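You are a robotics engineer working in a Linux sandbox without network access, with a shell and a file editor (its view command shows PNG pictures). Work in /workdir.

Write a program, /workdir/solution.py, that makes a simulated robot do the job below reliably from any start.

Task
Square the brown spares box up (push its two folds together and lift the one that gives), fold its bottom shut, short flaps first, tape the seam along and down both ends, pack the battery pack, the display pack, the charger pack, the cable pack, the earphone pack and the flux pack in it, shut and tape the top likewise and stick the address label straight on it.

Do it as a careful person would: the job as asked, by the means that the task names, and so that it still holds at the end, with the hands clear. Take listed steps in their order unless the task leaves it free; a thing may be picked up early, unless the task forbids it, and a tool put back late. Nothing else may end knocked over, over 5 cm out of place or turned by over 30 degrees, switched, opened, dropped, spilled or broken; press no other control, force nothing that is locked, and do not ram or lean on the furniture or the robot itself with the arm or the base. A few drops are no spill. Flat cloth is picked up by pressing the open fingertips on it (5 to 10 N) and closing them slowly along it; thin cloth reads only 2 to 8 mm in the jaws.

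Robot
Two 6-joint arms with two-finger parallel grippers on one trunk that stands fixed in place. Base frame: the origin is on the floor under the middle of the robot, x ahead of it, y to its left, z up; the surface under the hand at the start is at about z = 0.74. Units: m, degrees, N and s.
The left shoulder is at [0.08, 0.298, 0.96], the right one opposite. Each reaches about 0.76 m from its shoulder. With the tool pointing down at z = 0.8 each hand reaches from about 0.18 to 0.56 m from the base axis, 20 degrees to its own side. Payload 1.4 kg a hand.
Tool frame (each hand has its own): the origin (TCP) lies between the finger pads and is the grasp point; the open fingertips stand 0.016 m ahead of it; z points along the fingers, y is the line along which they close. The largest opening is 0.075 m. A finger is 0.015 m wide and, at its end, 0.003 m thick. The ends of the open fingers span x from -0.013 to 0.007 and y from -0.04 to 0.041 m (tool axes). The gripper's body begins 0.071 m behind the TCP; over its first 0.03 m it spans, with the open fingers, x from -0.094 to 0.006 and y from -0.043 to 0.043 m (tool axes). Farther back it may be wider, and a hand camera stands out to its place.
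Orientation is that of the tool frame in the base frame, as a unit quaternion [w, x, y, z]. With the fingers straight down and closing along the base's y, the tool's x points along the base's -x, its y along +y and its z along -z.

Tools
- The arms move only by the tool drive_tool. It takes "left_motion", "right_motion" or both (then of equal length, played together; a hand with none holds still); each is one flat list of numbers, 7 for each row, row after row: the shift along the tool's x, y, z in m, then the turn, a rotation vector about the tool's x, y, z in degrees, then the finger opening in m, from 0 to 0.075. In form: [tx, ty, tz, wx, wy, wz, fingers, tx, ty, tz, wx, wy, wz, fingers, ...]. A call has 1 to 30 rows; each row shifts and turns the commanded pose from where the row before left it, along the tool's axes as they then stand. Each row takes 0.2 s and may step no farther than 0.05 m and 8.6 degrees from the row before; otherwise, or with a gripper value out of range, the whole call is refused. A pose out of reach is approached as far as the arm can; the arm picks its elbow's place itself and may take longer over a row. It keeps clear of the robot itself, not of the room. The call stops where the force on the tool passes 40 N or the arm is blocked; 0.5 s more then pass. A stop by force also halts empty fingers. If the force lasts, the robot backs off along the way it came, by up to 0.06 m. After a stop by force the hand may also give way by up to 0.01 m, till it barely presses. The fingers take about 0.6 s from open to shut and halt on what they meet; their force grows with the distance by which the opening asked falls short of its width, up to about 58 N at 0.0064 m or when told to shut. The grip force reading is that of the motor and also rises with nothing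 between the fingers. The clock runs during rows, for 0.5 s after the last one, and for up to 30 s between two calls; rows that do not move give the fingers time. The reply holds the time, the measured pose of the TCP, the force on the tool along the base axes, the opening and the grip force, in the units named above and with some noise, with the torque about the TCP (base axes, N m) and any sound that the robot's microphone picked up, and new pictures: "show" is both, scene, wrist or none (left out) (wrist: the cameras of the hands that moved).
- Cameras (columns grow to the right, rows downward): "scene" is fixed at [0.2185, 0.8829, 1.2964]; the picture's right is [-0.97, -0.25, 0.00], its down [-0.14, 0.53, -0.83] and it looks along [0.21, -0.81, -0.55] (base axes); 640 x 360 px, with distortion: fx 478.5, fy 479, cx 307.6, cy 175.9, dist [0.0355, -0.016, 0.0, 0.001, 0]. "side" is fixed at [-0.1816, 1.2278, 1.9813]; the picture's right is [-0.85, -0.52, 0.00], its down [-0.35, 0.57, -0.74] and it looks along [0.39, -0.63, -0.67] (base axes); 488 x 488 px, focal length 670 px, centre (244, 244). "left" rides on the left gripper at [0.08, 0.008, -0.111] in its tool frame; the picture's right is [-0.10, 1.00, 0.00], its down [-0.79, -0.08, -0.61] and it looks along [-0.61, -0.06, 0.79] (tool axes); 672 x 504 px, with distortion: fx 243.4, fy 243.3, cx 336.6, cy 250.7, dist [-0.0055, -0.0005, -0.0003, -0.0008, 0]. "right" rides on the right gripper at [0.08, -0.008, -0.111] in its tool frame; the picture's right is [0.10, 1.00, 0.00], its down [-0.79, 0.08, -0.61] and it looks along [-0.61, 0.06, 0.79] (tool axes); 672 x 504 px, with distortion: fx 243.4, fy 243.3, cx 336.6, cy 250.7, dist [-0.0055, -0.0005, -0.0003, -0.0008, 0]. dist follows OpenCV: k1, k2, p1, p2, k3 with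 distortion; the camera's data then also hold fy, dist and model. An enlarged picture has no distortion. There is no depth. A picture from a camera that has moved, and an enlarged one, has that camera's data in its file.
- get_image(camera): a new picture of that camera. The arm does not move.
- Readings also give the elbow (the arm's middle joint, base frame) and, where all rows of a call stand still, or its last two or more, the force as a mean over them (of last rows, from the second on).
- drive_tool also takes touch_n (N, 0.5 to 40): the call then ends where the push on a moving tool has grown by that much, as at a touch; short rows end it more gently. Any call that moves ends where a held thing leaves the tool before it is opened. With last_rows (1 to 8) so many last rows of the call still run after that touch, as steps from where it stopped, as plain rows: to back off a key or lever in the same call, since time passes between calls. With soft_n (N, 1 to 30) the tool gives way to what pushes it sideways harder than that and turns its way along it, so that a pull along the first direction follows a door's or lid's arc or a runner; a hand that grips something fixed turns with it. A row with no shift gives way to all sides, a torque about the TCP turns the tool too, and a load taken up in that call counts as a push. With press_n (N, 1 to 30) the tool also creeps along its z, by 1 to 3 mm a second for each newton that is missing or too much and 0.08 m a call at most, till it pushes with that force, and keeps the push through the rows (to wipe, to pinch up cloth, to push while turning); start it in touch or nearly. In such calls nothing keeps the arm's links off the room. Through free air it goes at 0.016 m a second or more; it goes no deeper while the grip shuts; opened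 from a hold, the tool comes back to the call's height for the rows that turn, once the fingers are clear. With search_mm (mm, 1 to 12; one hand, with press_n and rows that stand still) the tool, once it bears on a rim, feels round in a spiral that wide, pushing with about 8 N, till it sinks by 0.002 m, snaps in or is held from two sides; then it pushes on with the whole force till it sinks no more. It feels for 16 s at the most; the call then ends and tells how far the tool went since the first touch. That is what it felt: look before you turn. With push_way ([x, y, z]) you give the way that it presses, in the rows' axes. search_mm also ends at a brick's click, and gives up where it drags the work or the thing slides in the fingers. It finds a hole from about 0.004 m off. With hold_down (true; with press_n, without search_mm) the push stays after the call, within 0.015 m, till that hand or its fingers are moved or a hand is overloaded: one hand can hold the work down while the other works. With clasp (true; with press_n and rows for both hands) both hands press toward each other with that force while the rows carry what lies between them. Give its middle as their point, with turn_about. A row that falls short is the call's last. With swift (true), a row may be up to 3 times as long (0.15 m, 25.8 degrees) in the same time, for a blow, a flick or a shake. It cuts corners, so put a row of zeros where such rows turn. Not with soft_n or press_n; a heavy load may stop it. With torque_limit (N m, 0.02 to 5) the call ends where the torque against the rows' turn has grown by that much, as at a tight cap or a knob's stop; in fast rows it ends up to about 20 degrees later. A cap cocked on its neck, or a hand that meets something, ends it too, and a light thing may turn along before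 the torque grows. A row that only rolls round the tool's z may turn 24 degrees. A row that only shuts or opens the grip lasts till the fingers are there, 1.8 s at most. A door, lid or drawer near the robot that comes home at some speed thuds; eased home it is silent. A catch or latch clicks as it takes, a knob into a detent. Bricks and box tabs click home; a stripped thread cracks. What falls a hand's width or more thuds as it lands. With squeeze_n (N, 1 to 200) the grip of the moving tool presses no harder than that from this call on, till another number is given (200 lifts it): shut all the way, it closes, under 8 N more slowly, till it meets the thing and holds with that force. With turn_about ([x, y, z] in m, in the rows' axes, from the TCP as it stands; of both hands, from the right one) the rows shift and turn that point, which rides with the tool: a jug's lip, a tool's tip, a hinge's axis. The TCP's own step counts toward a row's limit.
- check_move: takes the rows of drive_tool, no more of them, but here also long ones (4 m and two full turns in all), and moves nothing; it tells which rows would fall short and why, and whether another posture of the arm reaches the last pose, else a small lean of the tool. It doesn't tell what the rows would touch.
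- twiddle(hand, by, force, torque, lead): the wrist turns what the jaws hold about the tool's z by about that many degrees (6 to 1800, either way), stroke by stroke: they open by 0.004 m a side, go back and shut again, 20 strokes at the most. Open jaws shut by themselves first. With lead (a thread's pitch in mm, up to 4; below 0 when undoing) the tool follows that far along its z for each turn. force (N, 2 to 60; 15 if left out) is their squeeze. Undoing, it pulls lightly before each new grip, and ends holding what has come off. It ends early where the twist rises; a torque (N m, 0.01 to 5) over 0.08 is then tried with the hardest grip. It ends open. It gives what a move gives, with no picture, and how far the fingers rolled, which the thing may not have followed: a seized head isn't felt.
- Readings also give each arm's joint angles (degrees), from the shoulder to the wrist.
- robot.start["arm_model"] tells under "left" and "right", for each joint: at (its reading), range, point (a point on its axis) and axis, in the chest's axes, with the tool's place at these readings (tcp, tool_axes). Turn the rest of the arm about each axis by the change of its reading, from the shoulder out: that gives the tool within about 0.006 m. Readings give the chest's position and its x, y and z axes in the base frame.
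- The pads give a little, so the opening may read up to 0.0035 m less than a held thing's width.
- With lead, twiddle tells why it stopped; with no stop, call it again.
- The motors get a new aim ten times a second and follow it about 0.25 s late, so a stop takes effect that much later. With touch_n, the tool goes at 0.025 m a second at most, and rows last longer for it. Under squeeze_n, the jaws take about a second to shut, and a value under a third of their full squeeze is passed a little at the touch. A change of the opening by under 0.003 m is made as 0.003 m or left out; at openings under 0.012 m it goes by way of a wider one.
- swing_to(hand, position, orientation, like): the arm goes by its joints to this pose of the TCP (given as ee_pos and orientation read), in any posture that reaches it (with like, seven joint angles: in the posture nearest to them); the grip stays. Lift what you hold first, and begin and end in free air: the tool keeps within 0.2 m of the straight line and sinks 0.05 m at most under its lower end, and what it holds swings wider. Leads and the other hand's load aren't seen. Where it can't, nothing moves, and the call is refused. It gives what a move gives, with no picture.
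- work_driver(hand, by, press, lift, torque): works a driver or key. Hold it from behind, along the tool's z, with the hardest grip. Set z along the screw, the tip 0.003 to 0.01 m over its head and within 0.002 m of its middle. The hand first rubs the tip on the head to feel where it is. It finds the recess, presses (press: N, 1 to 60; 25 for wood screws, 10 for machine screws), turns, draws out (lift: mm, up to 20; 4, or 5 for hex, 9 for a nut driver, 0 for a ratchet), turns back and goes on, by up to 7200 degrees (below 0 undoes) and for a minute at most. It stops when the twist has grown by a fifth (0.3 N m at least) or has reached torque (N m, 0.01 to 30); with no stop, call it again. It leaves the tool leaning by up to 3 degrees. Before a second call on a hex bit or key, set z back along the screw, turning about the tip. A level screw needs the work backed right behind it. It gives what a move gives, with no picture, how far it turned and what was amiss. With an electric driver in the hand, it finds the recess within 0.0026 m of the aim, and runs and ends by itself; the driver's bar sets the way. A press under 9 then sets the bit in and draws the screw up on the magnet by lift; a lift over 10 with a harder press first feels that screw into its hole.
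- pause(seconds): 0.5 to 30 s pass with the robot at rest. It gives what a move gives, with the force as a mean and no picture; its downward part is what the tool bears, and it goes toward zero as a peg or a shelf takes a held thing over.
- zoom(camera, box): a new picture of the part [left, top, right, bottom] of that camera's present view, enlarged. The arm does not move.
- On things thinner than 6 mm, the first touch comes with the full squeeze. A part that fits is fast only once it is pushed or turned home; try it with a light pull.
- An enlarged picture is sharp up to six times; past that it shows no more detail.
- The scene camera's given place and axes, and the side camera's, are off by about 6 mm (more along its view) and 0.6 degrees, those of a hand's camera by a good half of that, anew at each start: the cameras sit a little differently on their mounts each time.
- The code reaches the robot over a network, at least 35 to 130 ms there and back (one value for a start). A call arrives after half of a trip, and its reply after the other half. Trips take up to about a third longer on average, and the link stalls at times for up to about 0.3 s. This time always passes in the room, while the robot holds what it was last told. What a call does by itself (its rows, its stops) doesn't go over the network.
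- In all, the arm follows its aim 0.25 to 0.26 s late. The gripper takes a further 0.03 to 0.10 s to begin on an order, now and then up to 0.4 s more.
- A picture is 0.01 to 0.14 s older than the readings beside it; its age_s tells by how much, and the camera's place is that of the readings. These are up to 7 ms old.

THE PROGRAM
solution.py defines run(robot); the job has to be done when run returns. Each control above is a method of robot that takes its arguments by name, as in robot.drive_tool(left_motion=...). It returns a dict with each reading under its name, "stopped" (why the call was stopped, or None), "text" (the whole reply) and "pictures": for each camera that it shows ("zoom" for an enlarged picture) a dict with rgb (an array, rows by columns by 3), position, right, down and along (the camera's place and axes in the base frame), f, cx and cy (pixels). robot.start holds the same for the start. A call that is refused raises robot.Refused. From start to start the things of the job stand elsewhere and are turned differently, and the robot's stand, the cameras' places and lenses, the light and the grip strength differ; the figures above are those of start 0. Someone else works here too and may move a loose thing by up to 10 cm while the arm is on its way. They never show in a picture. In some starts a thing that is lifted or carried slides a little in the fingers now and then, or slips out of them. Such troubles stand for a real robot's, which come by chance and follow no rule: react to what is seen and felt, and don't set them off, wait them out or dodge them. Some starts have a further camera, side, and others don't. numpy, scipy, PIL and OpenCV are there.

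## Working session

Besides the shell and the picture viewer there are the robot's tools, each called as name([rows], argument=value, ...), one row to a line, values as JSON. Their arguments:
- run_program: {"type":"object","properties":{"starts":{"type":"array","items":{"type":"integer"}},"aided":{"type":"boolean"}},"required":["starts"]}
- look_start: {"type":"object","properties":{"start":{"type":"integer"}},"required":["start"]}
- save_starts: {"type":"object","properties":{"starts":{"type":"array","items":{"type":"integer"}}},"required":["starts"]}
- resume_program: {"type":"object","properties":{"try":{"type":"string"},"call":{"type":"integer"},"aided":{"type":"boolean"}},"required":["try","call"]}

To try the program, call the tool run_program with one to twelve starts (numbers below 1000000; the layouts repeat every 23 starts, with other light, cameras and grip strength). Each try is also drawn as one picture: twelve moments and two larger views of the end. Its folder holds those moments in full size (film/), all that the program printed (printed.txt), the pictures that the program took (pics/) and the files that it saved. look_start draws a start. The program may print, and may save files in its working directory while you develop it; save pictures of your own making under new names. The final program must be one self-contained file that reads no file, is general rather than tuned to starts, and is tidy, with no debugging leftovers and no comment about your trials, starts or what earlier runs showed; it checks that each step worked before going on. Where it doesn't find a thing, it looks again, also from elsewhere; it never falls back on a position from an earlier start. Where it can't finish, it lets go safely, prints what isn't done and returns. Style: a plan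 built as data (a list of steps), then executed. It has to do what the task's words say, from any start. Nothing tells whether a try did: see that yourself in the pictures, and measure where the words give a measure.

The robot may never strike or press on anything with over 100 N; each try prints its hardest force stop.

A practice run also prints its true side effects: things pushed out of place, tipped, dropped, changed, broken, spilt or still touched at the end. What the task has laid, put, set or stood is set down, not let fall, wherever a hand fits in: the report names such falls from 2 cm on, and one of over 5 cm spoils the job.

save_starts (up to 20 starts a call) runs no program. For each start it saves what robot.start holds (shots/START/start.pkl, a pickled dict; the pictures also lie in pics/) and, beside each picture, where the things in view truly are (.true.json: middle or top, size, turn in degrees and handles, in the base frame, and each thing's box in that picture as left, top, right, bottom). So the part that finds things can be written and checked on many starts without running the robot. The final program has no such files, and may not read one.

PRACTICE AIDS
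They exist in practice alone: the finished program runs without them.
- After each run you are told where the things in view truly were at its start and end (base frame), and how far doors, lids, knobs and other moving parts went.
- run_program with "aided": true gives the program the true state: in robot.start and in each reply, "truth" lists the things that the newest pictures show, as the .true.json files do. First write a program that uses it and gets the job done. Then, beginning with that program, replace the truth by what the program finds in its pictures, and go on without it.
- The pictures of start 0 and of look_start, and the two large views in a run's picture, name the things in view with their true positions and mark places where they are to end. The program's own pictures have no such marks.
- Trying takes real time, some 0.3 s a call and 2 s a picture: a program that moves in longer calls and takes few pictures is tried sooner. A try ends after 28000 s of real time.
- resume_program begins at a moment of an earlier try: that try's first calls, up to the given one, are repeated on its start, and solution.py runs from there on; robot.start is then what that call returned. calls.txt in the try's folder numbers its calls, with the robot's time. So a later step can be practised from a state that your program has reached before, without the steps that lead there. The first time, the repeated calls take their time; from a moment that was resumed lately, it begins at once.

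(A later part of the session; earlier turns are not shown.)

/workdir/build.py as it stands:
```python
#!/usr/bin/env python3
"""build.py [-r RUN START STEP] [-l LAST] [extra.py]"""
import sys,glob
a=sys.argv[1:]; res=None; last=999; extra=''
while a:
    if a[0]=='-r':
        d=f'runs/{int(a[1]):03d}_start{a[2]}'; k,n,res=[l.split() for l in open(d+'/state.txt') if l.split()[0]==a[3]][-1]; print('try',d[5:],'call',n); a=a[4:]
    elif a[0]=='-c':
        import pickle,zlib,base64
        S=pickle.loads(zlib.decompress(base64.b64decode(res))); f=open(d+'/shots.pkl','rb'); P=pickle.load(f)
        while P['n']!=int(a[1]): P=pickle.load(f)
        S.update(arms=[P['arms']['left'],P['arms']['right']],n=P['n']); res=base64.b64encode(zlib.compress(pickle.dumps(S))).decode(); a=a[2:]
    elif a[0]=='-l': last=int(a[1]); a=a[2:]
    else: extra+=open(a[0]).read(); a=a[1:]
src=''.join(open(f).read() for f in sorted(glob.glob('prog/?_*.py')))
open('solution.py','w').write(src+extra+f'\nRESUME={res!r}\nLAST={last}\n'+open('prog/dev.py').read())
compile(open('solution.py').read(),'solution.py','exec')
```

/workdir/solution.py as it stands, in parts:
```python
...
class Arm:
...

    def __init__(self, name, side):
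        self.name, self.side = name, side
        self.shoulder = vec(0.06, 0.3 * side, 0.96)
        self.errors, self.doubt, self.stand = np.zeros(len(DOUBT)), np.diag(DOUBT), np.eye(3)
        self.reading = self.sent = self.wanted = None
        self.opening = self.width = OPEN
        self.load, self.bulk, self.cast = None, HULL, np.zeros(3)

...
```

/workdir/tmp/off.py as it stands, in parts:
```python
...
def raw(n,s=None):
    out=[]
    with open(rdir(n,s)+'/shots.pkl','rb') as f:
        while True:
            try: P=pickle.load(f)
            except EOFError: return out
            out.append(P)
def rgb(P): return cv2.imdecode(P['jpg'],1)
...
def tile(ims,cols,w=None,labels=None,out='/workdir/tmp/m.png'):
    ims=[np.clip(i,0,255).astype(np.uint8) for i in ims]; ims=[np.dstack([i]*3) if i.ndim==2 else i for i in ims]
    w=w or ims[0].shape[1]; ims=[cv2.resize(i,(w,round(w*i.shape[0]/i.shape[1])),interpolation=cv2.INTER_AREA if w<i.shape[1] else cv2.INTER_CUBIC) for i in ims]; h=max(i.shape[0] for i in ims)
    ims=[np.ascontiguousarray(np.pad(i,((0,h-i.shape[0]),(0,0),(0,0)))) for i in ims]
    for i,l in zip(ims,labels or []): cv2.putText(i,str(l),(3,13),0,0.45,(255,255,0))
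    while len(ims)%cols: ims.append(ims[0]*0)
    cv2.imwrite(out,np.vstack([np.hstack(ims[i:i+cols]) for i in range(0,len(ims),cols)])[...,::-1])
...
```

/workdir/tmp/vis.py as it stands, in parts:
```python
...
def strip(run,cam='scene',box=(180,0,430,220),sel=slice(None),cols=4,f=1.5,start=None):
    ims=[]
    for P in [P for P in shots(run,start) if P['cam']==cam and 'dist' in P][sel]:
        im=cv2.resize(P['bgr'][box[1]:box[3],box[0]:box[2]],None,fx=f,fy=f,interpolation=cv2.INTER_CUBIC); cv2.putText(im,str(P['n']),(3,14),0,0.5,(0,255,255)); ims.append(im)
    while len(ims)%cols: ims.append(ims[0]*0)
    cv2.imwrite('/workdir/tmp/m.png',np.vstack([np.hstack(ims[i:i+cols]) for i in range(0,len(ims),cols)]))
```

```bash
cd /workdir && grep -v "\] find \|low way\|\] 0.0\|lifted\|\] side\|press" runs/102_start54/log.txt | sed "s/'name': 'red tape gun', //; s/'size': [^]]*], //; s/'foot_top.*//" | cut -c1-170 | head -36
```

```text
[998] ==== 22 tape the top  clock 1410
[1008] gun [0.3585 -0.06937 -38.88] 1 ((0.374 -0.073 0.767) -41 176)
[1008] butt 1 0.035 0 5.772
[1014] leaf [0.328 -0.2 -30]
[1020] hung 0.0218 {'centre': [0.309, -0.018, 0.912], 'yaw': -26.0, 'tilt': 108, 
[1025] laid 0.0218 {'centre': [0.346, -0.208, 0.774], 'yaw': -30.0, 'tilt': 7, 
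[1031] gun [0.3292 -0.2076 -29.2] 0 ((0.344 -0.206 0.769) -29 0)
[1035] gun [0.3289 -0.2064 -29.13] 0 ((0.344 -0.206 0.769) -29 0)
[1035] carry [0.376 -0.224 -40] (-1 -12 -0.025 0.005) 6.319 30.34
[1039] close ([0.3278 -0.2049 -28.99] [0.001788 0.001878 0.4969] 0.8857 62)
[1042] grip r tip [0.249 -0.18 0.752] e [-2 3 3] F (-2.5 -1.3 8.6) g 0.0222
[1047] down r tip [0.305 -0.188 0.753] e [1 0 1] F (0.6 1.1 1.4) g 0.0218
[1054] gun [0.3821 -0.225 -39.34] 0 ((0.395 -0.225 0.769) -39 0)
[1060] standing [0.4332 -0.01051 -35.54 90.94] (0.1029) 60 T: c=[0.4785 0.03603 0.79] front=[0.528, 0.095, 0.79] yaw=-41.0 tilt=90 th=[89.0] FT=52 KT=51 LT=93 RT=88
[1066] standing [0.4689 0.03436 -40.86 90.57] (0.8722) 887 T: c=[0.4785 0.03603 0.79] front=[0.528, 0.095, 0.79] yaw=-41.0 tilt=90 th=[89.0] FT=52 KT=51 LB=90 LT=93 RT=88
[1073] shoved l tip [0.357 0.052 0.797] e [-1 3 -1] F (-7.1 7.1 2) g 0
[1073] shoved r tip [0.55 -0.07 0.795] e [-2 -1 -3] F (-7.1 -3.8 -0.4) g 0
[1075]  T: c=[0.4623 -0.008993 0.79] front=[0.502, 0.057, 0.79] yaw=-32.0 tilt=90 th=[89.0] FB=90 FT=52 KB=90 KT=51 LB=90 LT=93 RT=88
[1085] standing [0.452 -0.0119 -31.94 90.82] (0.8129) 543 T: c=[0.4623 -0.008993 0.79] front=[0.502, 0.057, 0.79] yaw=-32.0 tilt=90 th=[89.0] FB=90 FT=52 KB=90 KT=51 LB=9
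[1091] close ([0.3815 -0.2261 -39.57] [0.001614 0.00158 0.3371] 0.8947 85)
[1094] grip r tip [0.331 -0.209 0.743] e [-2 2 -1] F (-0.7 2.2 4.3) g 0.0218
[1096] grip [9.465 -0.001958 -0.0001097 -0.0005051] 0.7759 45 0.0218
[1102] grip [8.941 0.0003898 -3.388e-05 0.0007886] 0.7833 47 0.0218
[1107] low T: c=[0.4623 -0.008993 0.79] front=[0.502, 0.057, 0.79] yaw=-32.0 tilt=90 th=[89.0] FB=90 FT=52 KB=90 KT=51 LB=90 LT=93 RT=88
[1114] grip [8.861 -2.937e-05 -2.467e-05 0.0007414] 0.8833 53 0.0218
[1115] GUN centre [4 1 -8] handle [4 3 -8] roller~ [4 -2 -8] box shift [7 6] -32 90 0
[1127] TEXT (heard: snap, rip)
[1133] grip [10.6 0.0005275 0.0001581 0.001424] 0.6429 36 0.0218
[1134] GUN centre [6 -3 -9] handle [5 2 -10] roller~ [8 -10 -8] box shift [7 6] -32 90 0
[1135] glide [125 22] [117 20] 
[1136] glide [94 22] [95 16] 
[1147] GUN centre [3 -1 -6] handle [3 3 -7] roller~ [3 -7 -4] box shift [7 6] -32 90 0
[1155] grip [10.32 -0.0002333 0.0002371 0.001253] 0.6429 36 0.0218
[1156] GUN centre [3 -1 -6] handle [3 3 -7] roller~ [3 -7 -4] box shift [7 6] -32 90 0
[1163] grip [9.843 -0.0008034 0.0003699 0.001512] 0.6842 39 0.0218
[1164] GUN centre [4 -1 -4] handle [4 2 -6] roller~ [4 -6 -1] box shift [7 6] -32 90 0
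```

```bash
cd /workdir; cat > tmp/ends.py <<'EOF'
exec(open('/workdir/tmp/off.py').read())
import glob
run=int(sys.argv[1]); I=[];L=[]
for d in sorted(glob.glob(f'/workdir/runs/{run:03d}_*')):
    s=d.split('start')[1]; R=[P for P in raw(run,s) if P['zoom']]
    I.append(rgb(R[-1])); L.append(s)
tile(I,4,330,L)
EOF
python3 tmp/ends.py 99; ls runs/099_start48 runs/099_start48/film; du -sh runs; df -h /workdir | tail -1
```

```text
runs/099_start48:
calls.txt
film
film.png
log.txt
pics
printed.txt
shots.pkl
solution.py
state.txt

runs/099_start48/film:
00_0s.png
01_132s.png
02_273s.png
03_431s.png
04_596s.png
05_720s.png
06_840s.png
07_1098s.png
08_1234s.png
09_1279s.png
10_1458s.png
11_1698s.png
12G	runs
/dev/vda        252G   14G   68G  17% /
```

View /workdir/tmp/m.png

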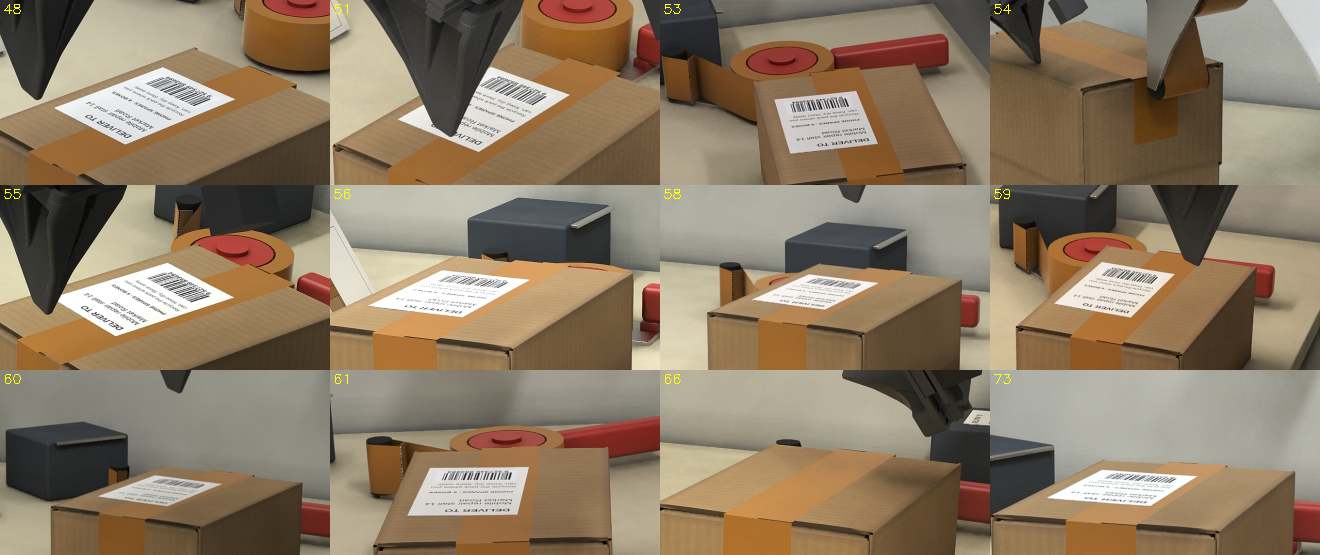

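```bash
cd /workdir && cat > final.py <<'EOF'
#!/usr/bin/env python3
"""Builds the clean solution.py: prog/?_*.py without the development calls."""
import ast,glob,re,builtins
src=''.join(open(f).read() for f in sorted(glob.glob('prog/?_*.py')))
DEVS={'log','peek','rep','zoom','state','gunrep','packrep','labrep'}
lines=src.split('\n'); cuts=[]
for n in ast.walk(ast.parse(src)):
    if isinstance(n,ast.Expr) and isinstance(n.value,ast.Call) and getattr(n.value.func,'id','') in DEVS: cuts.append(n)
gone=set()
for n in sorted(cuts,key=lambda n:(-n.lineno,-n.col_offset)):
    assert n.lineno==n.end_lineno,n.lineno
    l=lines[n.lineno-1]; a,b=l[:n.col_offset],l[n.end_col_offset:]
    l=(a.rstrip('; ')+b) if a.strip() else a+b.lstrip('; ')
    lines[n.lineno-1]=l
    if not l.strip(): gone.add(n.lineno-1)
out='\n'.join(l for k,l in enumerate(lines) if k not in gone and not l.endswith('# dev'))
out=re.sub(r'\n{4,}','\n\n\n',out); out=re.sub(r'\n\n\n(?= )','\n\n',out)
tree=ast.parse(out); open('solution.py','w').write(out)
loads={n.id for n in ast.walk(tree) if isinstance(n,ast.Name) and isinstance(n.ctx,ast.Load)}
attrs={n.attr for n in ast.walk(tree) if isinstance(n,ast.Attribute) and isinstance(n.ctx,ast.Load)}
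defs={n.id for n in ast.walk(tree) if isinstance(n,ast.Name) and not isinstance(n.ctx,ast.Load)}|{n.name for n in ast.walk(tree) if isinstance(n,(ast.FunctionDef,ast.ClassDef,ast.ExceptHandler)) and n.name}|{n.arg for n in ast.walk(tree) if isinstance(n,ast.arg)}|{(n.asname or n.name) for n in ast.walk(tree) if isinstance(n,ast.alias)}
print('undefined',loads-defs-set(dir(builtins))); print('unused',defs-loads-attrs-{'_','run','__init__'})
for f in ast.walk(tree):
    if isinstance(f,ast.FunctionDef):
        st={n.id for n in ast.walk(f) if isinstance(n,ast.Name) and isinstance(n.ctx,ast.Store)}; ld={n.id for n in ast.walk(f) if isinstance(n,ast.Name) and isinstance(n.ctx,ast.Load)}
        if st-ld-{'_'}: print('  unused in',f.name,st-ld-{'_'})
print('attrs never read',{n.attr for n in ast.walk(tree) if isinstance(n,ast.Attribute) and isinstance(n.ctx,ast.Store)}-attrs-{'__doc__'})
print(out.count('\n'),'lines; over 140:',sum(len(l)>140 for l in out.split('\n')),'over 120:',sum(len(l)>120 for l in out.split('\n')))
EOF
chmod +x final.py; ./final.py
```

```text
undefined set()
unused set()
attrs never read set()
2192 lines; over 140: 19 over 120: 93
```

```bash
cd /workdir && cp solution.py tmp/final_v1.py && ./build.py
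```

```text
(no output)
```

run_program(starts=[92,93,95,98,103,108,109,110,111,112,113,114])

```text
start 92: the program ran to its end; ended at 1704 s after 1139 calls; force stops 0; side effects: none; picture: runs/103_start92/film.png
truly, at the start (base frame, m): brown spares box middle [0.38, 0.088, 0.742], turned -88.0 degrees; battery pack middle [0.638, 0.177, 0.751], turned 23.0 degrees; brown spares box inside top [0.337, 0.086, 0.818], turned -88.0 degrees; display pack middle [0.36, 0.274, 0.752], turned -154.0 degrees; charger pack middle [0.541, 0.328, 0.758], turned 38.0 degrees; cable pack middle [0.631, 0.374, 0.754], turned -170.0 degrees; earphone pack middle [0.352, 0.425, 0.755], turned 172.0 degrees; flux pack middle [0.45, 0.366, 0.756], turned -152.0 degrees; address label middle [0.606, -0.405, 0.815], turned -83.0 degrees; brown spares box back bottom flap middle [0.3, -0.066, 0.751], turned to 0.0 degrees (shut 90.0, open 0.0); brown spares box front bottom flap middle [0.293, 0.084, 0.742], turned to 0.0 degrees (shut 90.0, open 0.0); brown spares box back wall middle [0.386, -0.062, 0.751], turned to 178.0 degrees (shut 90.0, open 0.0); brown spares box left bottom flap middle [0.296, 0.119, 0.748], turned to 0.0 degrees (shut 90.0, open 0.0); brown spares box left wall middle [0.378, 0.123, 0.748], turned to 2.0 degrees (shut 90.0, open 0.0); brown spares box back top flap middle [0.472, -0.058, 0.751], turned to 0.0 degrees (shut 90.0, open 0.0); brown spares box front top flap middle [0.466, 0.091, 0.742], turned to 0.0 degrees (shut 90.0, open 0.0)
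truly, at the end (base frame, m): brown spares box middle [0.49, 0.02, 0.79], turned -93.0 degrees; battery pack middle [0.448, -0.051, 0.758], turned -94.0 degrees; brown spares box inside top [0.413, 0.024, 0.748], turned -93.0 degrees; display pack middle [0.451, 0.019, 0.756], turned 89.0 degrees; charger pack middle [0.369, 0.033, 0.761], turned 87.0 degrees; cable pack middle [0.444, 0.025, 0.782], turned 87.0 degrees; earphone pack middle [0.364, -0.042, 0.762], turned 86.0 degrees; flux pack middle [0.361, 0.032, 0.795], turned 176.0 degrees; address label middle [0.438, 0.02, 0.84], turned -1.0 degrees; brown spares box left top flap middle [0.417, 0.096, 0.832], turned to 93.6 degrees (shut 90.0, open 0.0); brown spares box left wall middle [0.419, 0.134, 0.79], turned to 89.0 degrees (shut 90.0, open 0.0); brown spares box right top flap middle [0.409, -0.051, 0.834], turned to 90.0 degrees (shut 90.0, open 0.0); brown spares box right wall middle [0.407, -0.089, 0.79], turned to 89.0 degrees (shut 90.0, open 0.0); red tape gun middle [0.467, -0.236, 0.769], turned 0.0 degrees; brown spares box back top flap middle [0.374, 0.023, 0.838], turned to 90.2 degrees (shut 90.0, open 0.0); brown spares box back wall middle [0.336, 0.025, 0.79], turned to 91.0 degrees (shut 90.0, open 0.0)
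truly, parts that move: brown spares box back bottom flap turns from 90 (shut) to 0 (open) degrees: 0 at the start, -18.5 to 90.5 on the way, 90 at the end; brown spares box front bottom flap turns from 90 (shut) to 0 (open) degrees: 0 at the start, -0.3 to 90.4 on the way, 90 at the end; brown spares box back wall turns from 90 (shut) to 0 (open) degrees: 178 at the start, 45 to 178 on the way, 91 at the end; brown spares box left bottom flap turns from 90 (shut) to 0 (open) degrees: 0 at the start, 0 to 154.6 on the way, 90.5 at the end; brown spares box left wall turns from 90 (shut) to 0 (open) degrees: 2 at the start, 2 to 135 on the way, 89 at the end; brown spares box back top flap turns from 90 (shut) to 0 (open) degrees: 0 at the start, -0.7 to 90.5 on the way, 90.2 at the end; brown spares box front top flap turns from 90 (shut) to 0 (open) degrees: 0 at the start, -0.3 to 90.5 on the way, 90.3 at the end; brown spares box left top flap turns from 90 (shut) to 0 (open) degrees: 0 at the start, 0 to 154.3 on the way, 93.6 at the end
The box is packed, taped and labelled.

start 93: the program ran to its end; ended at 1631 s after 1080 calls; force stops 0; side effects: none; picture: runs/103_start93/film.png
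truly, at the start (base frame, m): brown spares box middle [0.335, 0.049, 0.742], turned -59.0 degrees; battery pack middle [0.255, 0.259, 0.751], turned -80.0 degrees; brown spares box inside top [0.299, 0.027, 0.818], turned -59.0 degrees; display pack middle [0.601, 0.361, 0.752], turned -164.0 degrees; charger pack middle [0.235, 0.429, 0.758], turned 9.0 degrees; cable pack middle [0.5, 0.32, 0.754], turned -74.0 degrees; earphone pack middle [0.471, 0.246, 0.755], turned 88.0 degrees; flux pack middle [0.352, 0.361, 0.756], turned 103.0 degrees; address label middle [0.488, -0.451, 0.815], turned -92.0 degrees; brown spares box front bottom flap middle [0.261, 0.004, 0.742], turned to 0.0 degrees (shut 90.0, open 0.0); brown spares box left bottom flap middle [0.246, 0.036, 0.748], turned to 0.0 degrees (shut 90.0, open 0.0); brown spares box back bottom flap middle [0.339, -0.124, 0.751], turned to 0.0 degrees (shut 90.0, open 0.0); brown spares box left wall middle [0.317, 0.079, 0.748], turned to 2.0 degrees (shut 90.0, open 0.0); brown spares box left top flap middle [0.387, 0.122, 0.748], turned to 0.0 degrees (shut 90.0, open 0.0); brown spares box back wall middle [0.413, -0.079, 0.751], turned to 178.0 degrees (shut 90.0, open 0.0); brown spares box front top flap middle [0.409, 0.094, 0.742], turned to 0.0 degrees (shut 90.0, open 0.0)
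truly, at the end (base frame, m): brown spares box middle [0.48, 0.009, 0.79], turned -95.0 degrees; battery pack middle [0.436, -0.057, 0.758], turned 85.0 degrees; brown spares box inside top [0.404, 0.015, 0.748], turned -95.0 degrees; display pack middle [0.442, 0.013, 0.756], turned 86.0 degrees; charger pack middle [0.368, 0.027, 0.761], turned -94.0 degrees; cable pack middle [0.439, 0.012, 0.782], turned 85.0 degrees; earphone pack middle [0.355, -0.048, 0.762], turned 85.0 degrees; flux pack middle [0.353, 0.024, 0.795], turned 86.0 degrees; address label middle [0.429, 0.013, 0.84], turned -6.0 degrees; brown spares box left top flap middle [0.41, 0.087, 0.832], turned to 93.0 degrees (shut 90.0, open 0.0); brown spares box left wall middle [0.413, 0.125, 0.79], turned to 89.0 degrees (shut 90.0, open 0.0); brown spares box right top flap middle [0.397, -0.06, 0.834], turned to 90.0 degrees (shut 90.0, open 0.0); red tape gun middle [0.453, -0.287, 0.769], turned -6.0 degrees; brown spares box right wall middle [0.394, -0.098, 0.79], turned to 89.0 degrees (shut 90.0, open 0.0); brown spares box back top flap middle [0.365, 0.016, 0.838], turned to 90.2 degrees (shut 90.0, open 0.0); brown spares box back wall middle [0.327, 0.019, 0.79], turned to 91.0 degrees (shut 90.0, open 0.0)
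truly, parts that move: brown spares box front bottom flap turns from 90 (shut) to 0 (open) degrees: 0 at the start, 0 to 90.4 on the way, 90 at the end; brown spares box left bottom flap turns from 90 (shut) to 0 (open) degrees: 0 at the start, 0 to 154.3 on the way, 90.3 at the end; brown spares box back bottom flap turns from 90 (shut) to 0 (open) degrees: 0 at the start, -19.5 to 90.5 on the way, 90 at the end; brown spares box left wall turns from 90 (shut) to 0 (open) degrees: 2 at the start, 2 to 135 on the way, 89 at the end; brown spares box left top flap turns from 90 (shut) to 0 (open) degrees: 0 at the start, 0 to 153.4 on the way, 93 at the end; brown spares box back wall turns from 90 (shut) to 0 (open) degrees: 178 at the start, 45 to 178 on the way, 91 at the end; brown spares box front top flap turns from 90 (shut) to 0 (open) degrees: 0 at the start, -0.2 to 90.5 on the way, 90.3 at the end; brown spares box back top flap turns from 90 (shut) to 0 (open) degrees: 0 at the start, -0.6 to 90.4 on the way, 90.2 at the end
The box is packed, taped and labelled.

start 95: the program ran to its end; ended at 1614 s after 1108 calls; force stops 0; side effects: none; picture: runs/103_start95/film.png
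truly, at the start (base frame, m): brown spares box middle [0.339, 0.038, 0.742], turned -88.0 degrees; battery pack middle [0.455, 0.322, 0.751], turned -152.0 degrees; brown spares box inside top [0.297, 0.037, 0.818], turned -88.0 degrees; display pack middle [0.283, 0.263, 0.752], turned -77.0 degrees; charger pack middle [0.233, 0.391, 0.758], turned 167.0 degrees; cable pack middle [0.542, 0.142, 0.754], turned -8.0 degrees; earphone pack middle [0.355, 0.357, 0.755], turned -95.0 degrees; flux pack middle [0.587, 0.302, 0.756], turned 104.0 degrees; address label middle [0.495, -0.447, 0.815], turned -90.0 degrees; brown spares box back bottom flap middle [0.257, -0.114, 0.751], turned to 0.0 degrees (shut 90.0, open 0.0); brown spares box front bottom flap middle [0.253, 0.036, 0.742], turned to 0.0 degrees (shut 90.0, open 0.0); brown spares box left bottom flap middle [0.255, 0.071, 0.748], turned to 0.0 degrees (shut 90.0, open 0.0); brown spares box back wall middle [0.344, -0.112, 0.751], turned to 178.0 degrees (shut 90.0, open 0.0); brown spares box left wall middle [0.338, 0.073, 0.748], turned to 2.0 degrees (shut 90.0, open 0.0); brown spares box back top flap middle [0.43, -0.109, 0.751], turned to 0.0 degrees (shut 90.0, open 0.0); brown spares box front top flap middle [0.425, 0.041, 0.742], turned to 0.0 degrees (shut 90.0, open 0.0)
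truly, at the end (base frame, m): brown spares box middle [0.474, 0.005, 0.79], turned -96.0 degrees; battery pack middle [0.427, -0.061, 0.758], turned 83.0 degrees; brown spares box inside top [0.397, 0.014, 0.748], turned -96.0 degrees; display pack middle [0.436, 0.009, 0.756], turned 84.0 degrees; charger pack middle [0.357, 0.026, 0.761], turned 84.0 degrees; cable pack middle [0.43, 0.012, 0.782], turned 84.0 degrees; earphone pack middle [0.344, -0.046, 0.762], turned -98.0 degrees; flux pack middle [0.346, 0.024, 0.795], turned -6.0 degrees; address label middle [0.424, 0.006, 0.84], turned -8.0 degrees; red tape gun middle [0.382, -0.302, 0.769], turned 1.0 degrees; brown spares box left top flap middle [0.406, 0.086, 0.832], turned to 93.3 degrees (shut 90.0, open 0.0); brown spares box left wall middle [0.409, 0.124, 0.79], turned to 89.0 degrees (shut 90.0, open 0.0); brown spares box right top flap middle [0.388, -0.061, 0.834], turned to 90.0 degrees (shut 90.0, open 0.0); brown spares box right wall middle [0.384, -0.099, 0.79], turned to 89.0 degrees (shut 90.0, open 0.0); brown spares box back top flap middle [0.358, 0.016, 0.838], turned to 90.2 degrees (shut 90.0, open 0.0); brown spares box back wall middle [0.321, 0.02, 0.79], turned to 91.0 degrees (shut 90.0, open 0.0)
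truly, parts that move: brown spares box back bottom flap turns from 90 (shut) to 0 (open) degrees: 0 at the start, -18.5 to 90.4 on the way, 90 at the end; brown spares box front bottom flap turns from 90 (shut) to 0 (open) degrees: 0 at the start, 0 to 90.4 on the way, 90 at the end; brown spares box left bottom flap turns from 90 (shut) to 0 (open) degrees: 0 at the start, 0 to 154.7 on the way, 90.6 at the end; brown spares box back wall turns from 90 (shut) to 0 (open) degrees: 178 at the start, 45 to 178 on the way, 91 at the end; brown spares box left wall turns from 90 (shut) to 0 (open) degrees: 2 at the start, 2 to 135 on the way, 89 at the end; brown spares box back top flap turns from 90 (shut) to 0 (open) degrees: 0 at the start, -1 to 90.5 on the way, 90.2 at the end; brown spares box front top flap turns from 90 (shut) to 0 (open) degrees: 0 at the start, -0.4 to 90.5 on the way, 90.3 at the end; brown spares box left top flap turns from 90 (shut) to 0 (open) degrees: 0 at the start, 0 to 153.9 on the way, 93.3 at the end
The box is packed, taped and labelled.

start 98: the program ran to its end; ended at 1662 s after 1108 calls; force stops 0; side effects: none; picture: runs/103_start98/film.png
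truly, at the start (base frame, m): brown spares box middle [0.329, 0.084, 0.742], turned -84.0 degrees; battery pack middle [0.324, 0.257, 0.751], turned 23.0 degrees; brown spares box inside top [0.287, 0.079, 0.818], turned -84.0 degrees; display pack middle [0.634, 0.257, 0.752], turned -13.0 degrees; charger pack middle [0.438, 0.337, 0.758], turned 54.0 degrees; cable pack middle [0.312, 0.376, 0.754], turned -175.0 degrees; earphone pack middle [0.23, 0.302, 0.755], turned 36.0 degrees; flux pack middle [0.498, 0.174, 0.756], turned -80.0 degrees; address label middle [0.579, -0.45, 0.815], turned -86.0 degrees; brown spares box back bottom flap middle [0.258, -0.074, 0.751], turned to 0.0 degrees (shut 90.0, open 0.0); brown spares box front bottom flap middle [0.243, 0.075, 0.742], turned to 0.0 degrees (shut 90.0, open 0.0); brown spares box back wall middle [0.344, -0.065, 0.751], turned to 178.0 degrees (shut 90.0, open 0.0); brown spares box left bottom flap middle [0.243, 0.11, 0.748], turned to 0.0 degrees (shut 90.0, open 0.0); brown spares box left wall middle [0.325, 0.119, 0.748], turned to 2.0 degrees (shut 90.0, open 0.0); brown spares box back top flap middle [0.43, -0.056, 0.751], turned to 0.0 degrees (shut 90.0, open 0.0); brown spares box front top flap middle [0.415, 0.093, 0.742], turned to 0.0 degrees (shut 90.0, open 0.0)
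truly, at the end (base frame, m): brown spares box middle [0.488, 0.008, 0.79], turned -97.0 degrees; battery pack middle [0.442, -0.057, 0.758], turned -97.0 degrees; brown spares box inside top [0.412, 0.017, 0.748], turned -97.0 degrees; display pack middle [0.449, 0.009, 0.756], turned 84.0 degrees; charger pack middle [0.371, 0.024, 0.761], turned 84.0 degrees; cable pack middle [0.446, 0.014, 0.782], turned -96.0 degrees; earphone pack middle [0.363, -0.046, 0.762], turned 82.0 degrees; flux pack middle [0.363, 0.026, 0.795], turned -7.0 degrees; address label middle [0.432, 0.008, 0.84], turned -5.0 degrees; red tape gun middle [0.366, -0.306, 0.769], turned 5.0 degrees; brown spares box left top flap middle [0.421, 0.089, 0.832], turned to 93.5 degrees (shut 90.0, open 0.0); brown spares box left wall middle [0.425, 0.127, 0.79], turned to 89.0 degrees (shut 90.0, open 0.0); brown spares box right top flap middle [0.402, -0.057, 0.834], turned to 90.0 degrees (shut 90.0, open 0.0); brown spares box right wall middle [0.398, -0.095, 0.79], turned to 89.0 degrees (shut 90.0, open 0.0); brown spares box back top flap middle [0.373, 0.019, 0.838], turned to 90.2 degrees (shut 90.0, open 0.0); brown spares box back wall middle [0.335, 0.024, 0.79], turned to 91.0 degrees (shut 90.0, open 0.0)
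truly, parts that move: brown spares box back bottom flap turns from 90 (shut) to 0 (open) degrees: 0 at the start, -18.1 to 90.5 on the way, 90 at the end; brown spares box front bottom flap turns from 90 (shut) to 0 (open) degrees: 0 at the start, -0.8 to 90.4 on the way, 90 at the end; brown spares box back wall turns from 90 (shut) to 0 (open) degrees: 178 at the start, 45 to 178 on the way, 91 at the end; brown spares box left bottom flap turns from 90 (shut) to 0 (open) degrees: 0 at the start, 0 to 155.1 on the way, 90.9 at the end; brown spares box left wall turns from 90 (shut) to 0 (open) degrees: 2 at the start, 2 to 135 on the way, 89 at the end; brown spares box back top flap turns from 90 (shut) to 0 (open) degrees: 0 at the start, -0.6 to 90.5 on the way, 90.2 at the end; brown spares box front top flap turns from 90 (shut) to 0 (open) degrees: 0 at the start, -0.5 to 90.5 on the way, 90.3 at the end; brown spares box left top flap turns from 90 (shut) to 0 (open) degrees: 0 at the start, 0 to 154.2 on the way, 93.5 at the end
The box is packed, taped and labelled.

start 103: the program ran to its end; ended at 1701 s after 1138 calls; force stops 0; side effects: none; picture: runs/103_start103/film.png
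truly, at the start (base frame, m): brown spares box middle [0.432, 0.141, 0.742], turned -84.0 degrees; battery pack middle [0.613, 0.34, 0.751], turned -77.0 degrees; brown spares box inside top [0.39, 0.136, 0.818], turned -84.0 degrees; display pack middle [0.408, 0.394, 0.752], turned 54.0 degrees; charger pack middle [0.5, 0.326, 0.758], turned 163.0 degrees; cable pack middle [0.614, 0.166, 0.754], turned 94.0 degrees; earphone pack middle [0.711, 0.288, 0.755], turned -20.0 degrees; flux pack middle [0.645, 0.486, 0.756], turned 111.0 degrees; address label middle [0.673, -0.353, 0.815], turned -82.0 degrees; brown spares box back bottom flap middle [0.362, -0.018, 0.751], turned to 0.0 degrees (shut 90.0, open 0.0); brown spares box left bottom flap middle [0.346, 0.167, 0.748], turned to 0.0 degrees (shut 90.0, open 0.0); brown spares box left wall middle [0.428, 0.176, 0.748], turned to 2.0 degrees (shut 90.0, open 0.0); brown spares box front bottom flap middle [0.346, 0.131, 0.742], turned to 0.0 degrees (shut 90.0, open 0.0); brown spares box back wall middle [0.448, -0.008, 0.751], turned to 178.0 degrees (shut 90.0, open 0.0); brown spares box left top flap middle [0.51, 0.185, 0.748], turned to 0.0 degrees (shut 90.0, open 0.0); brown spares box front top flap middle [0.518, 0.15, 0.742], turned to 0.0 degrees (shut 90.0, open 0.0)
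truly, at the end (base frame, m): brown spares box middle [0.522, 0.01, 0.79], turned -94.0 degrees; battery pack middle [0.479, -0.055, 0.758], turned 86.0 degrees; brown spares box inside top [0.445, 0.016, 0.748], turned -94.0 degrees; display pack middle [0.484, 0.009, 0.756], turned -94.0 degrees; charger pack middle [0.405, 0.024, 0.761], turned 86.0 degrees; cable pack middle [0.481, 0.014, 0.782], turned 85.0 degrees; earphone pack middle [0.395, -0.048, 0.762], turned -97.0 degrees; flux pack middle [0.401, 0.025, 0.795], turned 175.0 degrees; address label middle [0.467, 0.009, 0.84], turned -1.0 degrees; brown spares box left top flap middle [0.451, 0.088, 0.832], turned to 93.4 degrees (shut 90.0, open 0.0); brown spares box left wall middle [0.453, 0.126, 0.79], turned to 89.0 degrees (shut 90.0, open 0.0); brown spares box right top flap middle [0.439, -0.058, 0.834], turned to 90.0 degrees (shut 90.0, open 0.0); brown spares box right wall middle [0.436, -0.097, 0.79], turned to 89.0 degrees (shut 90.0, open 0.0); brown spares box back top flap middle [0.406, 0.017, 0.838], turned to 90.3 degrees (shut 90.0, open 0.0); brown spares box back wall middle [0.368, 0.02, 0.79], turned to 91.0 degrees (shut 90.0, open 0.0); brown spares box left bottom flap middle [0.451, 0.088, 0.746], turned to 90.3 degrees (shut 90.0, open 0.0)
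truly, parts that move: brown spares box back bottom flap turns from 90 (shut) to 0 (open) degrees: 0 at the start, -22.2 to 90.5 on the way, 90 at the end; brown spares box left bottom flap turns from 90 (shut) to 0 (open) degrees: 0 at the start, 0 to 154.5 on the way, 90.3 at the end; brown spares box left wall turns from 90 (shut) to 0 (open) degrees: 2 at the start, 2 to 135 on the way, 89 at the end; brown spares box front bottom flap turns from 90 (shut) to 0 (open) degrees: 0 at the start, 0 to 90.4 on the way, 90 at the end; brown spares box back wall turns from 90 (shut) to 0 (open) degrees: 178 at the start, 45 to 178 on the way, 91 at the end; brown spares box left top flap turns from 90 (shut) to 0 (open) degrees: 0 at the start, 0 to 154.1 on the way, 93.4 at the end; brown spares box front top flap turns from 90 (shut) to 0 (open) degrees: 0 at the start, -0.3 to 90.5 on the way, 90.3 at the end; brown spares box back top flap turns from 90 (shut) to 0 (open) degrees: 0 at the start, -0.2 to 90.5 on the way, 90.3 at the end
The box is packed, taped and labelled.

start 108: the program ran to its end; ended at 1638 s after 1103 calls; force stops 0; side effects: none; picture: runs/103_start108/film.png
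truly, at the start (base frame, m): brown spares box middle [0.34, 0.038, 0.742], turned -90.0 degrees; battery pack middle [0.419, 0.266, 0.751], turned -164.0 degrees; brown spares box inside top [0.298, 0.038, 0.818], turned -90.0 degrees; display pack middle [0.363, 0.381, 0.752], turned -40.0 degrees; charger pack middle [0.622, 0.206, 0.758], turned -156.0 degrees; cable pack middle [0.57, 0.333, 0.754], turned -157.0 degrees; earphone pack middle [0.513, 0.203, 0.755], turned 99.0 degrees; flux pack middle [0.326, 0.277, 0.756], turned -9.0 degrees; address label middle [0.569, -0.453, 0.815], turned -94.0 degrees; brown spares box front bottom flap middle [0.253, 0.037, 0.742], turned to 0.0 degrees (shut 90.0, open 0.0); brown spares box left bottom flap middle [0.257, 0.072, 0.748], turned to 0.0 degrees (shut 90.0, open 0.0); brown spares box back bottom flap middle [0.254, -0.113, 0.751], turned to 0.0 degrees (shut 90.0, open 0.0); brown spares box left wall middle [0.339, 0.073, 0.748], turned to 2.0 degrees (shut 90.0, open 0.0); brown spares box back wall middle [0.341, -0.112, 0.751], turned to 178.0 degrees (shut 90.0, open 0.0); brown spares box front top flap middle [0.426, 0.039, 0.742], turned to 0.0 degrees (shut 90.0, open 0.0); brown spares box left top flap middle [0.422, 0.074, 0.748], turned to 0.0 degrees (shut 90.0, open 0.0)
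truly, at the end (base frame, m): brown spares box middle [0.477, 0.011, 0.79], turned -95.0 degrees; battery pack middle [0.433, -0.054, 0.758], turned 85.0 degrees; brown spares box inside top [0.4, 0.018, 0.748], turned -95.0 degrees; display pack middle [0.438, 0.012, 0.756], turned 86.0 degrees; charger pack middle [0.362, 0.027, 0.761], turned -95.0 degrees; cable pack middle [0.435, 0.016, 0.782], turned -93.0 degrees; earphone pack middle [0.348, -0.046, 0.762], turned 84.0 degrees; flux pack middle [0.353, 0.027, 0.795], turned -6.0 degrees; address label middle [0.425, 0.015, 0.84], turned -5.0 degrees; brown spares box left top flap middle [0.407, 0.09, 0.832], turned to 93.4 degrees (shut 90.0, open 0.0); brown spares box left wall middle [0.41, 0.128, 0.79], turned to 89.0 degrees (shut 90.0, open 0.0); brown spares box right top flap middle [0.393, -0.057, 0.834], turned to 90.0 degrees (shut 90.0, open 0.0); brown spares box right wall middle [0.39, -0.095, 0.79], turned to 89.0 degrees (shut 90.0, open 0.0); red tape gun middle [0.455, -0.314, 0.769], turned -1.0 degrees; brown spares box back top flap middle [0.362, 0.019, 0.838], turned to 90.2 degrees (shut 90.0, open 0.0); brown spares box back wall middle [0.324, 0.022, 0.79], turned to 91.0 degrees (shut 90.0, open 0.0)
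truly, parts that move: brown spares box front bottom flap turns from 90 (shut) to 0 (open) degrees: 0 at the start, -1.5 to 90.4 on the way, 90 at the end; brown spares box left bottom flap turns from 90 (shut) to 0 (open) degrees: 0 at the start, 0 to 154.6 on the way, 90.5 at the end; brown spares box back bottom flap turns from 90 (shut) to 0 (open) degrees: 0 at the start, -17.8 to 90.5 on the way, 90 at the end; brown spares box left wall turns from 90 (shut) to 0 (open) degrees: 2 at the start, 2 to 135 on the way, 89 at the end; brown spares box back wall turns from 90 (shut) to 0 (open) degrees: 178 at the start, 45 to 178 on the way, 91 at the end; brown spares box front top flap turns from 90 (shut) to 0 (open) degrees: 0 at the start, -0.5 to 90.5 on the way, 90.3 at the end; brown spares box left top flap turns from 90 (shut) to 0 (open) degrees: 0 at the start, 0 to 154 on the way, 93.4 at the end; brown spares box back top flap turns from 90 (shut) to 0 (open) degrees: 0 at the start, -0.7 to 90.5 on the way, 90.2 at the end
The box is packed, taped and labelled.

start 109: the program ran to its end; ended at 1666 s after 1116 calls; force stops 0; side effects: none; picture: runs/103_start109/film.png
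truly, at the start (base frame, m): brown spares box middle [0.321, 0.142, 0.742], turned -90.0 degrees; battery pack middle [0.205, 0.386, 0.751], turned 101.0 degrees; brown spares box inside top [0.279, 0.142, 0.818], turned -90.0 degrees; display pack middle [0.535, 0.414, 0.752], turned -12.0 degrees; charger pack middle [0.33, 0.335, 0.758], turned -167.0 degrees; cable pack middle [0.312, 0.49, 0.754], turned -54.0 degrees; earphone pack middle [0.505, 0.163, 0.755], turned -76.0 degrees; flux pack middle [0.496, 0.296, 0.756], turned -151.0 degrees; address label middle [0.473, -0.356, 0.815], turned -89.0 degrees; brown spares box back bottom flap middle [0.234, -0.008, 0.751], turned to 0.0 degrees (shut 90.0, open 0.0); brown spares box back wall middle [0.32, -0.008, 0.751], turned to 178.0 degrees (shut 90.0, open 0.0); brown spares box front bottom flap middle [0.234, 0.142, 0.742], turned to 0.0 degrees (shut 90.0, open 0.0); brown spares box back top flap middle [0.407, -0.009, 0.751], turned to 0.0 degrees (shut 90.0, open 0.0); brown spares box left bottom flap middle [0.238, 0.177, 0.748], turned to 0.0 degrees (shut 90.0, open 0.0); brown spares box left wall middle [0.321, 0.177, 0.748], turned to 2.0 degrees (shut 90.0, open 0.0); brown spares box front top flap middle [0.407, 0.141, 0.742], turned to 0.0 degrees (shut 90.0, open 0.0)
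truly, at the end (base frame, m): brown spares box middle [0.479, 0.014, 0.79], turned -94.0 degrees; battery pack middle [0.436, -0.055, 0.758], turned -94.0 degrees; brown spares box inside top [0.402, 0.019, 0.748], turned -94.0 degrees; display pack middle [0.44, 0.016, 0.756], turned -94.0 degrees; charger pack middle [0.362, 0.029, 0.761], turned -94.0 degrees; cable pack middle [0.436, 0.018, 0.782], turned 86.0 degrees; earphone pack middle [0.352, -0.045, 0.762], turned -95.0 degrees; flux pack middle [0.355, 0.026, 0.795], turned -94.0 degrees; address label middle [0.428, 0.011, 0.84], turned -6.0 degrees; red tape gun middle [0.367, -0.199, 0.769], turned 3.0 degrees; brown spares box left top flap middle [0.408, 0.091, 0.832], turned to 93.5 degrees (shut 90.0, open 0.0); brown spares box left wall middle [0.409, 0.129, 0.79], turned to 89.1 degrees (shut 90.0, open 0.0); brown spares box right top flap middle [0.397, -0.056, 0.834], turned to 90.0 degrees (shut 90.0, open 0.0); brown spares box right wall middle [0.395, -0.094, 0.79], turned to 89.1 degrees (shut 90.0, open 0.0); brown spares box back top flap middle [0.363, 0.019, 0.838], turned to 90.3 degrees (shut 90.0, open 0.0); label feeder middle [0.499, -0.355, 0.777], turned -89.0 degrees
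truly, parts that move: brown spares box back bottom flap turns from 90 (shut) to 0 (open) degrees: 0 at the start, -18.3 to 90.5 on the way, 90 at the end; brown spares box back wall turns from 90 (shut) to 0 (open) degrees: 178 at the start, 45 to 178 on the way, 90.9 at the end; brown spares box front bottom flap turns from 90 (shut) to 0 (open) degrees: 0 at the start, -0.3 to 90.4 on the way, 90 at the end; brown spares box back top flap turns from 90 (shut) to 0 (open) degrees: 0 at the start, -1.2 to 90.5 on the way, 90.3 at the end; brown spares box left bottom flap turns from 90 (shut) to 0 (open) degrees: 0 at the start, 0 to 154.5 on the way, 90.5 at the end; brown spares box left wall turns from 90 (shut) to 0 (open) degrees: 2 at the start, 2 to 135 on the way, 89.1 at the end; brown spares box front top flap turns from 90 (shut) to 0 (open) degrees: 0 at the start, -0.4 to 90.5 on the way, 90.3 at the end; brown spares box left top flap turns from 90 (shut) to 0 (open) degrees: 0 at the start, 0 to 154.2 on the way, 93.5 at the end
The box is packed, taped and labelled.

start 110: the program ran to its end; ended at 1597 s after 1107 calls; force stops 0; side effects: none; picture: runs/103_start110/film.png
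truly, at the start (base frame, m): brown spares box middle [0.331, 0.179, 0.742], turned -78.0 degrees; battery pack middle [0.613, 0.398, 0.751], turned 153.0 degrees; brown spares box inside top [0.29, 0.17, 0.818], turned -78.0 degrees; display pack middle [0.381, 0.57, 0.752], turned 115.0 degrees; charger pack middle [0.61, 0.12, 0.758], turned 86.0 degrees; cable pack middle [0.426, 0.386, 0.754], turned 50.0 degrees; earphone pack middle [0.519, 0.471, 0.755], turned 93.0 degrees; flux pack middle [0.537, 0.207, 0.756], turned 111.0 degrees; address label middle [0.548, -0.346, 0.815], turned -91.0 degrees; brown spares box back bottom flap middle [0.279, 0.014, 0.751], turned to 0.0 degrees (shut 90.0, open 0.0); brown spares box back wall middle [0.363, 0.033, 0.751], turned to 178.0 degrees (shut 90.0, open 0.0); brown spares box front bottom flap middle [0.247, 0.161, 0.742], turned to 0.0 degrees (shut 90.0, open 0.0); brown spares box left wall middle [0.323, 0.214, 0.748], turned to 2.0 degrees (shut 90.0, open 0.0); brown spares box back top flap middle [0.448, 0.052, 0.751], turned to 0.0 degrees (shut 90.0, open 0.0); brown spares box left bottom flap middle [0.243, 0.196, 0.748], turned to 0.0 degrees (shut 90.0, open 0.0); brown spares box left top flap middle [0.404, 0.232, 0.748], turned to 0.0 degrees (shut 90.0, open 0.0)
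truly, at the end (base frame, m): brown spares box middle [0.484, 0.019, 0.79], turned -93.0 degrees; battery pack middle [0.442, -0.047, 0.758], turned -94.0 degrees; display pack middle [0.445, 0.02, 0.756], turned -91.0 degrees; charger pack middle [0.365, 0.032, 0.761], turned 87.0 degrees; cable pack middle [0.442, 0.028, 0.781], turned -91.0 degrees; earphone pack middle [0.358, -0.041, 0.762], turned 87.0 degrees; address label middle [0.431, 0.02, 0.84], turned -3.0 degrees; brown spares box left top flap middle [0.411, 0.095, 0.832], turned to 93.0 degrees (shut 90.0, open 0.0); red tape gun middle [0.407, -0.184, 0.769], turned 3.0 degrees; brown spares box left wall middle [0.412, 0.133, 0.79], turned to 89.0 degrees (shut 90.0, open 0.0); brown spares box right top flap middle [0.403, -0.052, 0.834], turned to 90.0 degrees (shut 90.0, open 0.0); brown spares box right wall middle [0.402, -0.09, 0.79], turned to 89.0 degrees (shut 90.0, open 0.0); brown spares box back top flap middle [0.368, 0.022, 0.838], turned to 90.3 degrees (shut 90.0, open 0.0); brown spares box back wall middle [0.33, 0.024, 0.79], turned to 91.0 degrees (shut 90.0, open 0.0); brown spares box left bottom flap middle [0.411, 0.095, 0.746], turned to 90.5 degrees (shut 90.0, open 0.0); brown spares box front top flap middle [0.445, 0.021, 0.838], turned to 90.3 degrees (shut 90.0, open 0.0)
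truly, parts that move: brown spares box back bottom flap turns from 90 (shut) to 0 (open) degrees: 0 at the start, -22.9 to 90.4 on the way, 90 at the end; brown spares box back wall turns from 90 (shut) to 0 (open) degrees: 178 at the start, 45 to 178 on the way, 91 at the end; brown spares box front bottom flap turns from 90 (shut) to 0 (open) degrees: 0 at the start, 0 to 90.4 on the way, 90 at the end; brown spares box left wall turns from 90 (shut) to 0 (open) degrees: 2 at the start, 2 to 135 on the way, 89 at the end; brown spares box back top flap turns from 90 (shut) to 0 (open) degrees: 0 at the start, -0.7 to 90.5 on the way, 90.3 at the end; brown spares box left bottom flap turns from 90 (shut) to 0 (open) degrees: 0 at the start, 0 to 154.7 on the way, 90.5 at the end; brown spares box left top flap turns from 90 (shut) to 0 (open) degrees: 0 at the start, 0 to 153.4 on the way, 93 at the end; brown spares box right bottom flap turns from 90 (shut) to 0 (open) degrees: -0 at the start, -0 to 153.6 on the way, 89.7 at the end
The box is packed, taped and labelled.

start 111: the program ran to its end; ended at 1870 s after 1246 calls; force stops 0; side effects: none; picture: runs/103_start111/film.png
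truly, at the start (base frame, m): brown spares box middle [0.457, 0.088, 0.742], turned -102.0 degrees; battery pack middle [0.352, 0.382, 0.751], turned 25.0 degrees; brown spares box inside top [0.416, 0.097, 0.818], turned -102.0 degrees; display pack middle [0.696, 0.367, 0.752], turned -104.0 degrees; charger pack middle [0.586, 0.338, 0.758], turned -12.0 degrees; cable pack middle [0.678, 0.253, 0.754], turned -96.0 degrees; earphone pack middle [0.453, 0.357, 0.755], turned 148.0 degrees; flux pack middle [0.476, 0.267, 0.756], turned 133.0 degrees; address label middle [0.623, -0.401, 0.815], turned -93.0 degrees; brown spares box back bottom flap middle [0.34, -0.039, 0.751], turned to 0.0 degrees (shut 90.0, open 0.0); brown spares box right bottom flap middle [0.337, -0.075, 0.744], turned to -0.0 degrees (shut 90.0, open 0.0); brown spares box back wall middle [0.425, -0.058, 0.751], turned to 178.0 degrees (shut 90.0, open 0.0); brown spares box front bottom flap middle [0.372, 0.107, 0.742], turned to 0.0 degrees (shut 90.0, open 0.0); brown spares box left bottom flap middle [0.384, 0.14, 0.748], turned to 0.0 degrees (shut 90.0, open 0.0); brown spares box left wall middle [0.464, 0.123, 0.748], turned to 2.0 degrees (shut 90.0, open 0.0); brown spares box back top flap middle [0.509, -0.077, 0.751], turned to 0.0 degrees (shut 90.0, open 0.0)
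truly, at the end (base frame, m): brown spares box middle [0.489, 0.015, 0.79], turned -93.0 degrees; battery pack middle [0.447, -0.049, 0.758], turned -93.0 degrees; brown spares box inside top [0.412, 0.019, 0.748], turned -93.0 degrees; display pack middle [0.451, 0.016, 0.756], turned 87.0 degrees; charger pack middle [0.374, 0.029, 0.761], turned 86.0 degrees; cable pack middle [0.441, 0.019, 0.782], turned 88.0 degrees; earphone pack middle [0.364, -0.046, 0.762], turned 85.0 degrees; flux pack middle [0.363, 0.027, 0.795], turned -93.0 degrees; address label middle [0.431, 0.008, 0.84], turned -1.0 degrees; brown spares box left top flap middle [0.417, 0.092, 0.832], turned to 92.7 degrees (shut 90.0, open 0.0); brown spares box left wall middle [0.418, 0.13, 0.79], turned to 88.9 degrees (shut 90.0, open 0.0); brown spares box right wall middle [0.405, -0.094, 0.79], turned to 88.9 degrees (shut 90.0, open 0.0); brown spares box right top flap middle [0.407, -0.055, 0.834], turned to 90.0 degrees (shut 90.0, open 0.0); brown spares box back top flap middle [0.373, 0.019, 0.838], turned to 90.2 degrees (shut 90.0, open 0.0); brown spares box back wall middle [0.335, 0.021, 0.79], turned to 91.1 degrees (shut 90.0, open 0.0); brown spares box left bottom flap middle [0.417, 0.092, 0.746], turned to 89.9 degrees (shut 90.0, open 0.0)
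truly, parts that move: brown spares box back bottom flap turns from 90 (shut) to 0 (open) degrees: 0 at the start, -17.1 to 90.5 on the way, 90 at the end; brown spares box right bottom flap turns from 90 (shut) to 0 (open) degrees: -0 at the start, -0 to 153.4 on the way, 89.7 at the end; brown spares box back wall turns from 90 (shut) to 0 (open) degrees: 178 at the start, 45 to 178 on the way, 91.1 at the end; brown spares box front bottom flap turns from 90 (shut) to 0 (open) degrees: 0 at the start, 0 to 90.4 on the way, 90 at the end; brown spares box left bottom flap turns from 90 (shut) to 0 (open) degrees: 0 at the start, 0 to 153.7 on the way, 89.9 at the end; brown spares box left wall turns from 90 (shut) to 0 (open) degrees: 2 at the start, 2 to 135 on the way, 88.9 at the end; brown spares box back top flap turns from 90 (shut) to 0 (open) degrees: 0 at the start, -1.4 to 90.4 on the way, 90.2 at the end; brown spares box right wall turns from 90 (shut) to 0 (open) degrees: 2 at the start, 2 to 135 on the way, 88.9 at the end
The box is packed, taped and labelled.

start 112: the program ran to its end; ended at 1707 s after 1140 calls; force stops 0; side effects: none; picture: runs/103_start112/film.png
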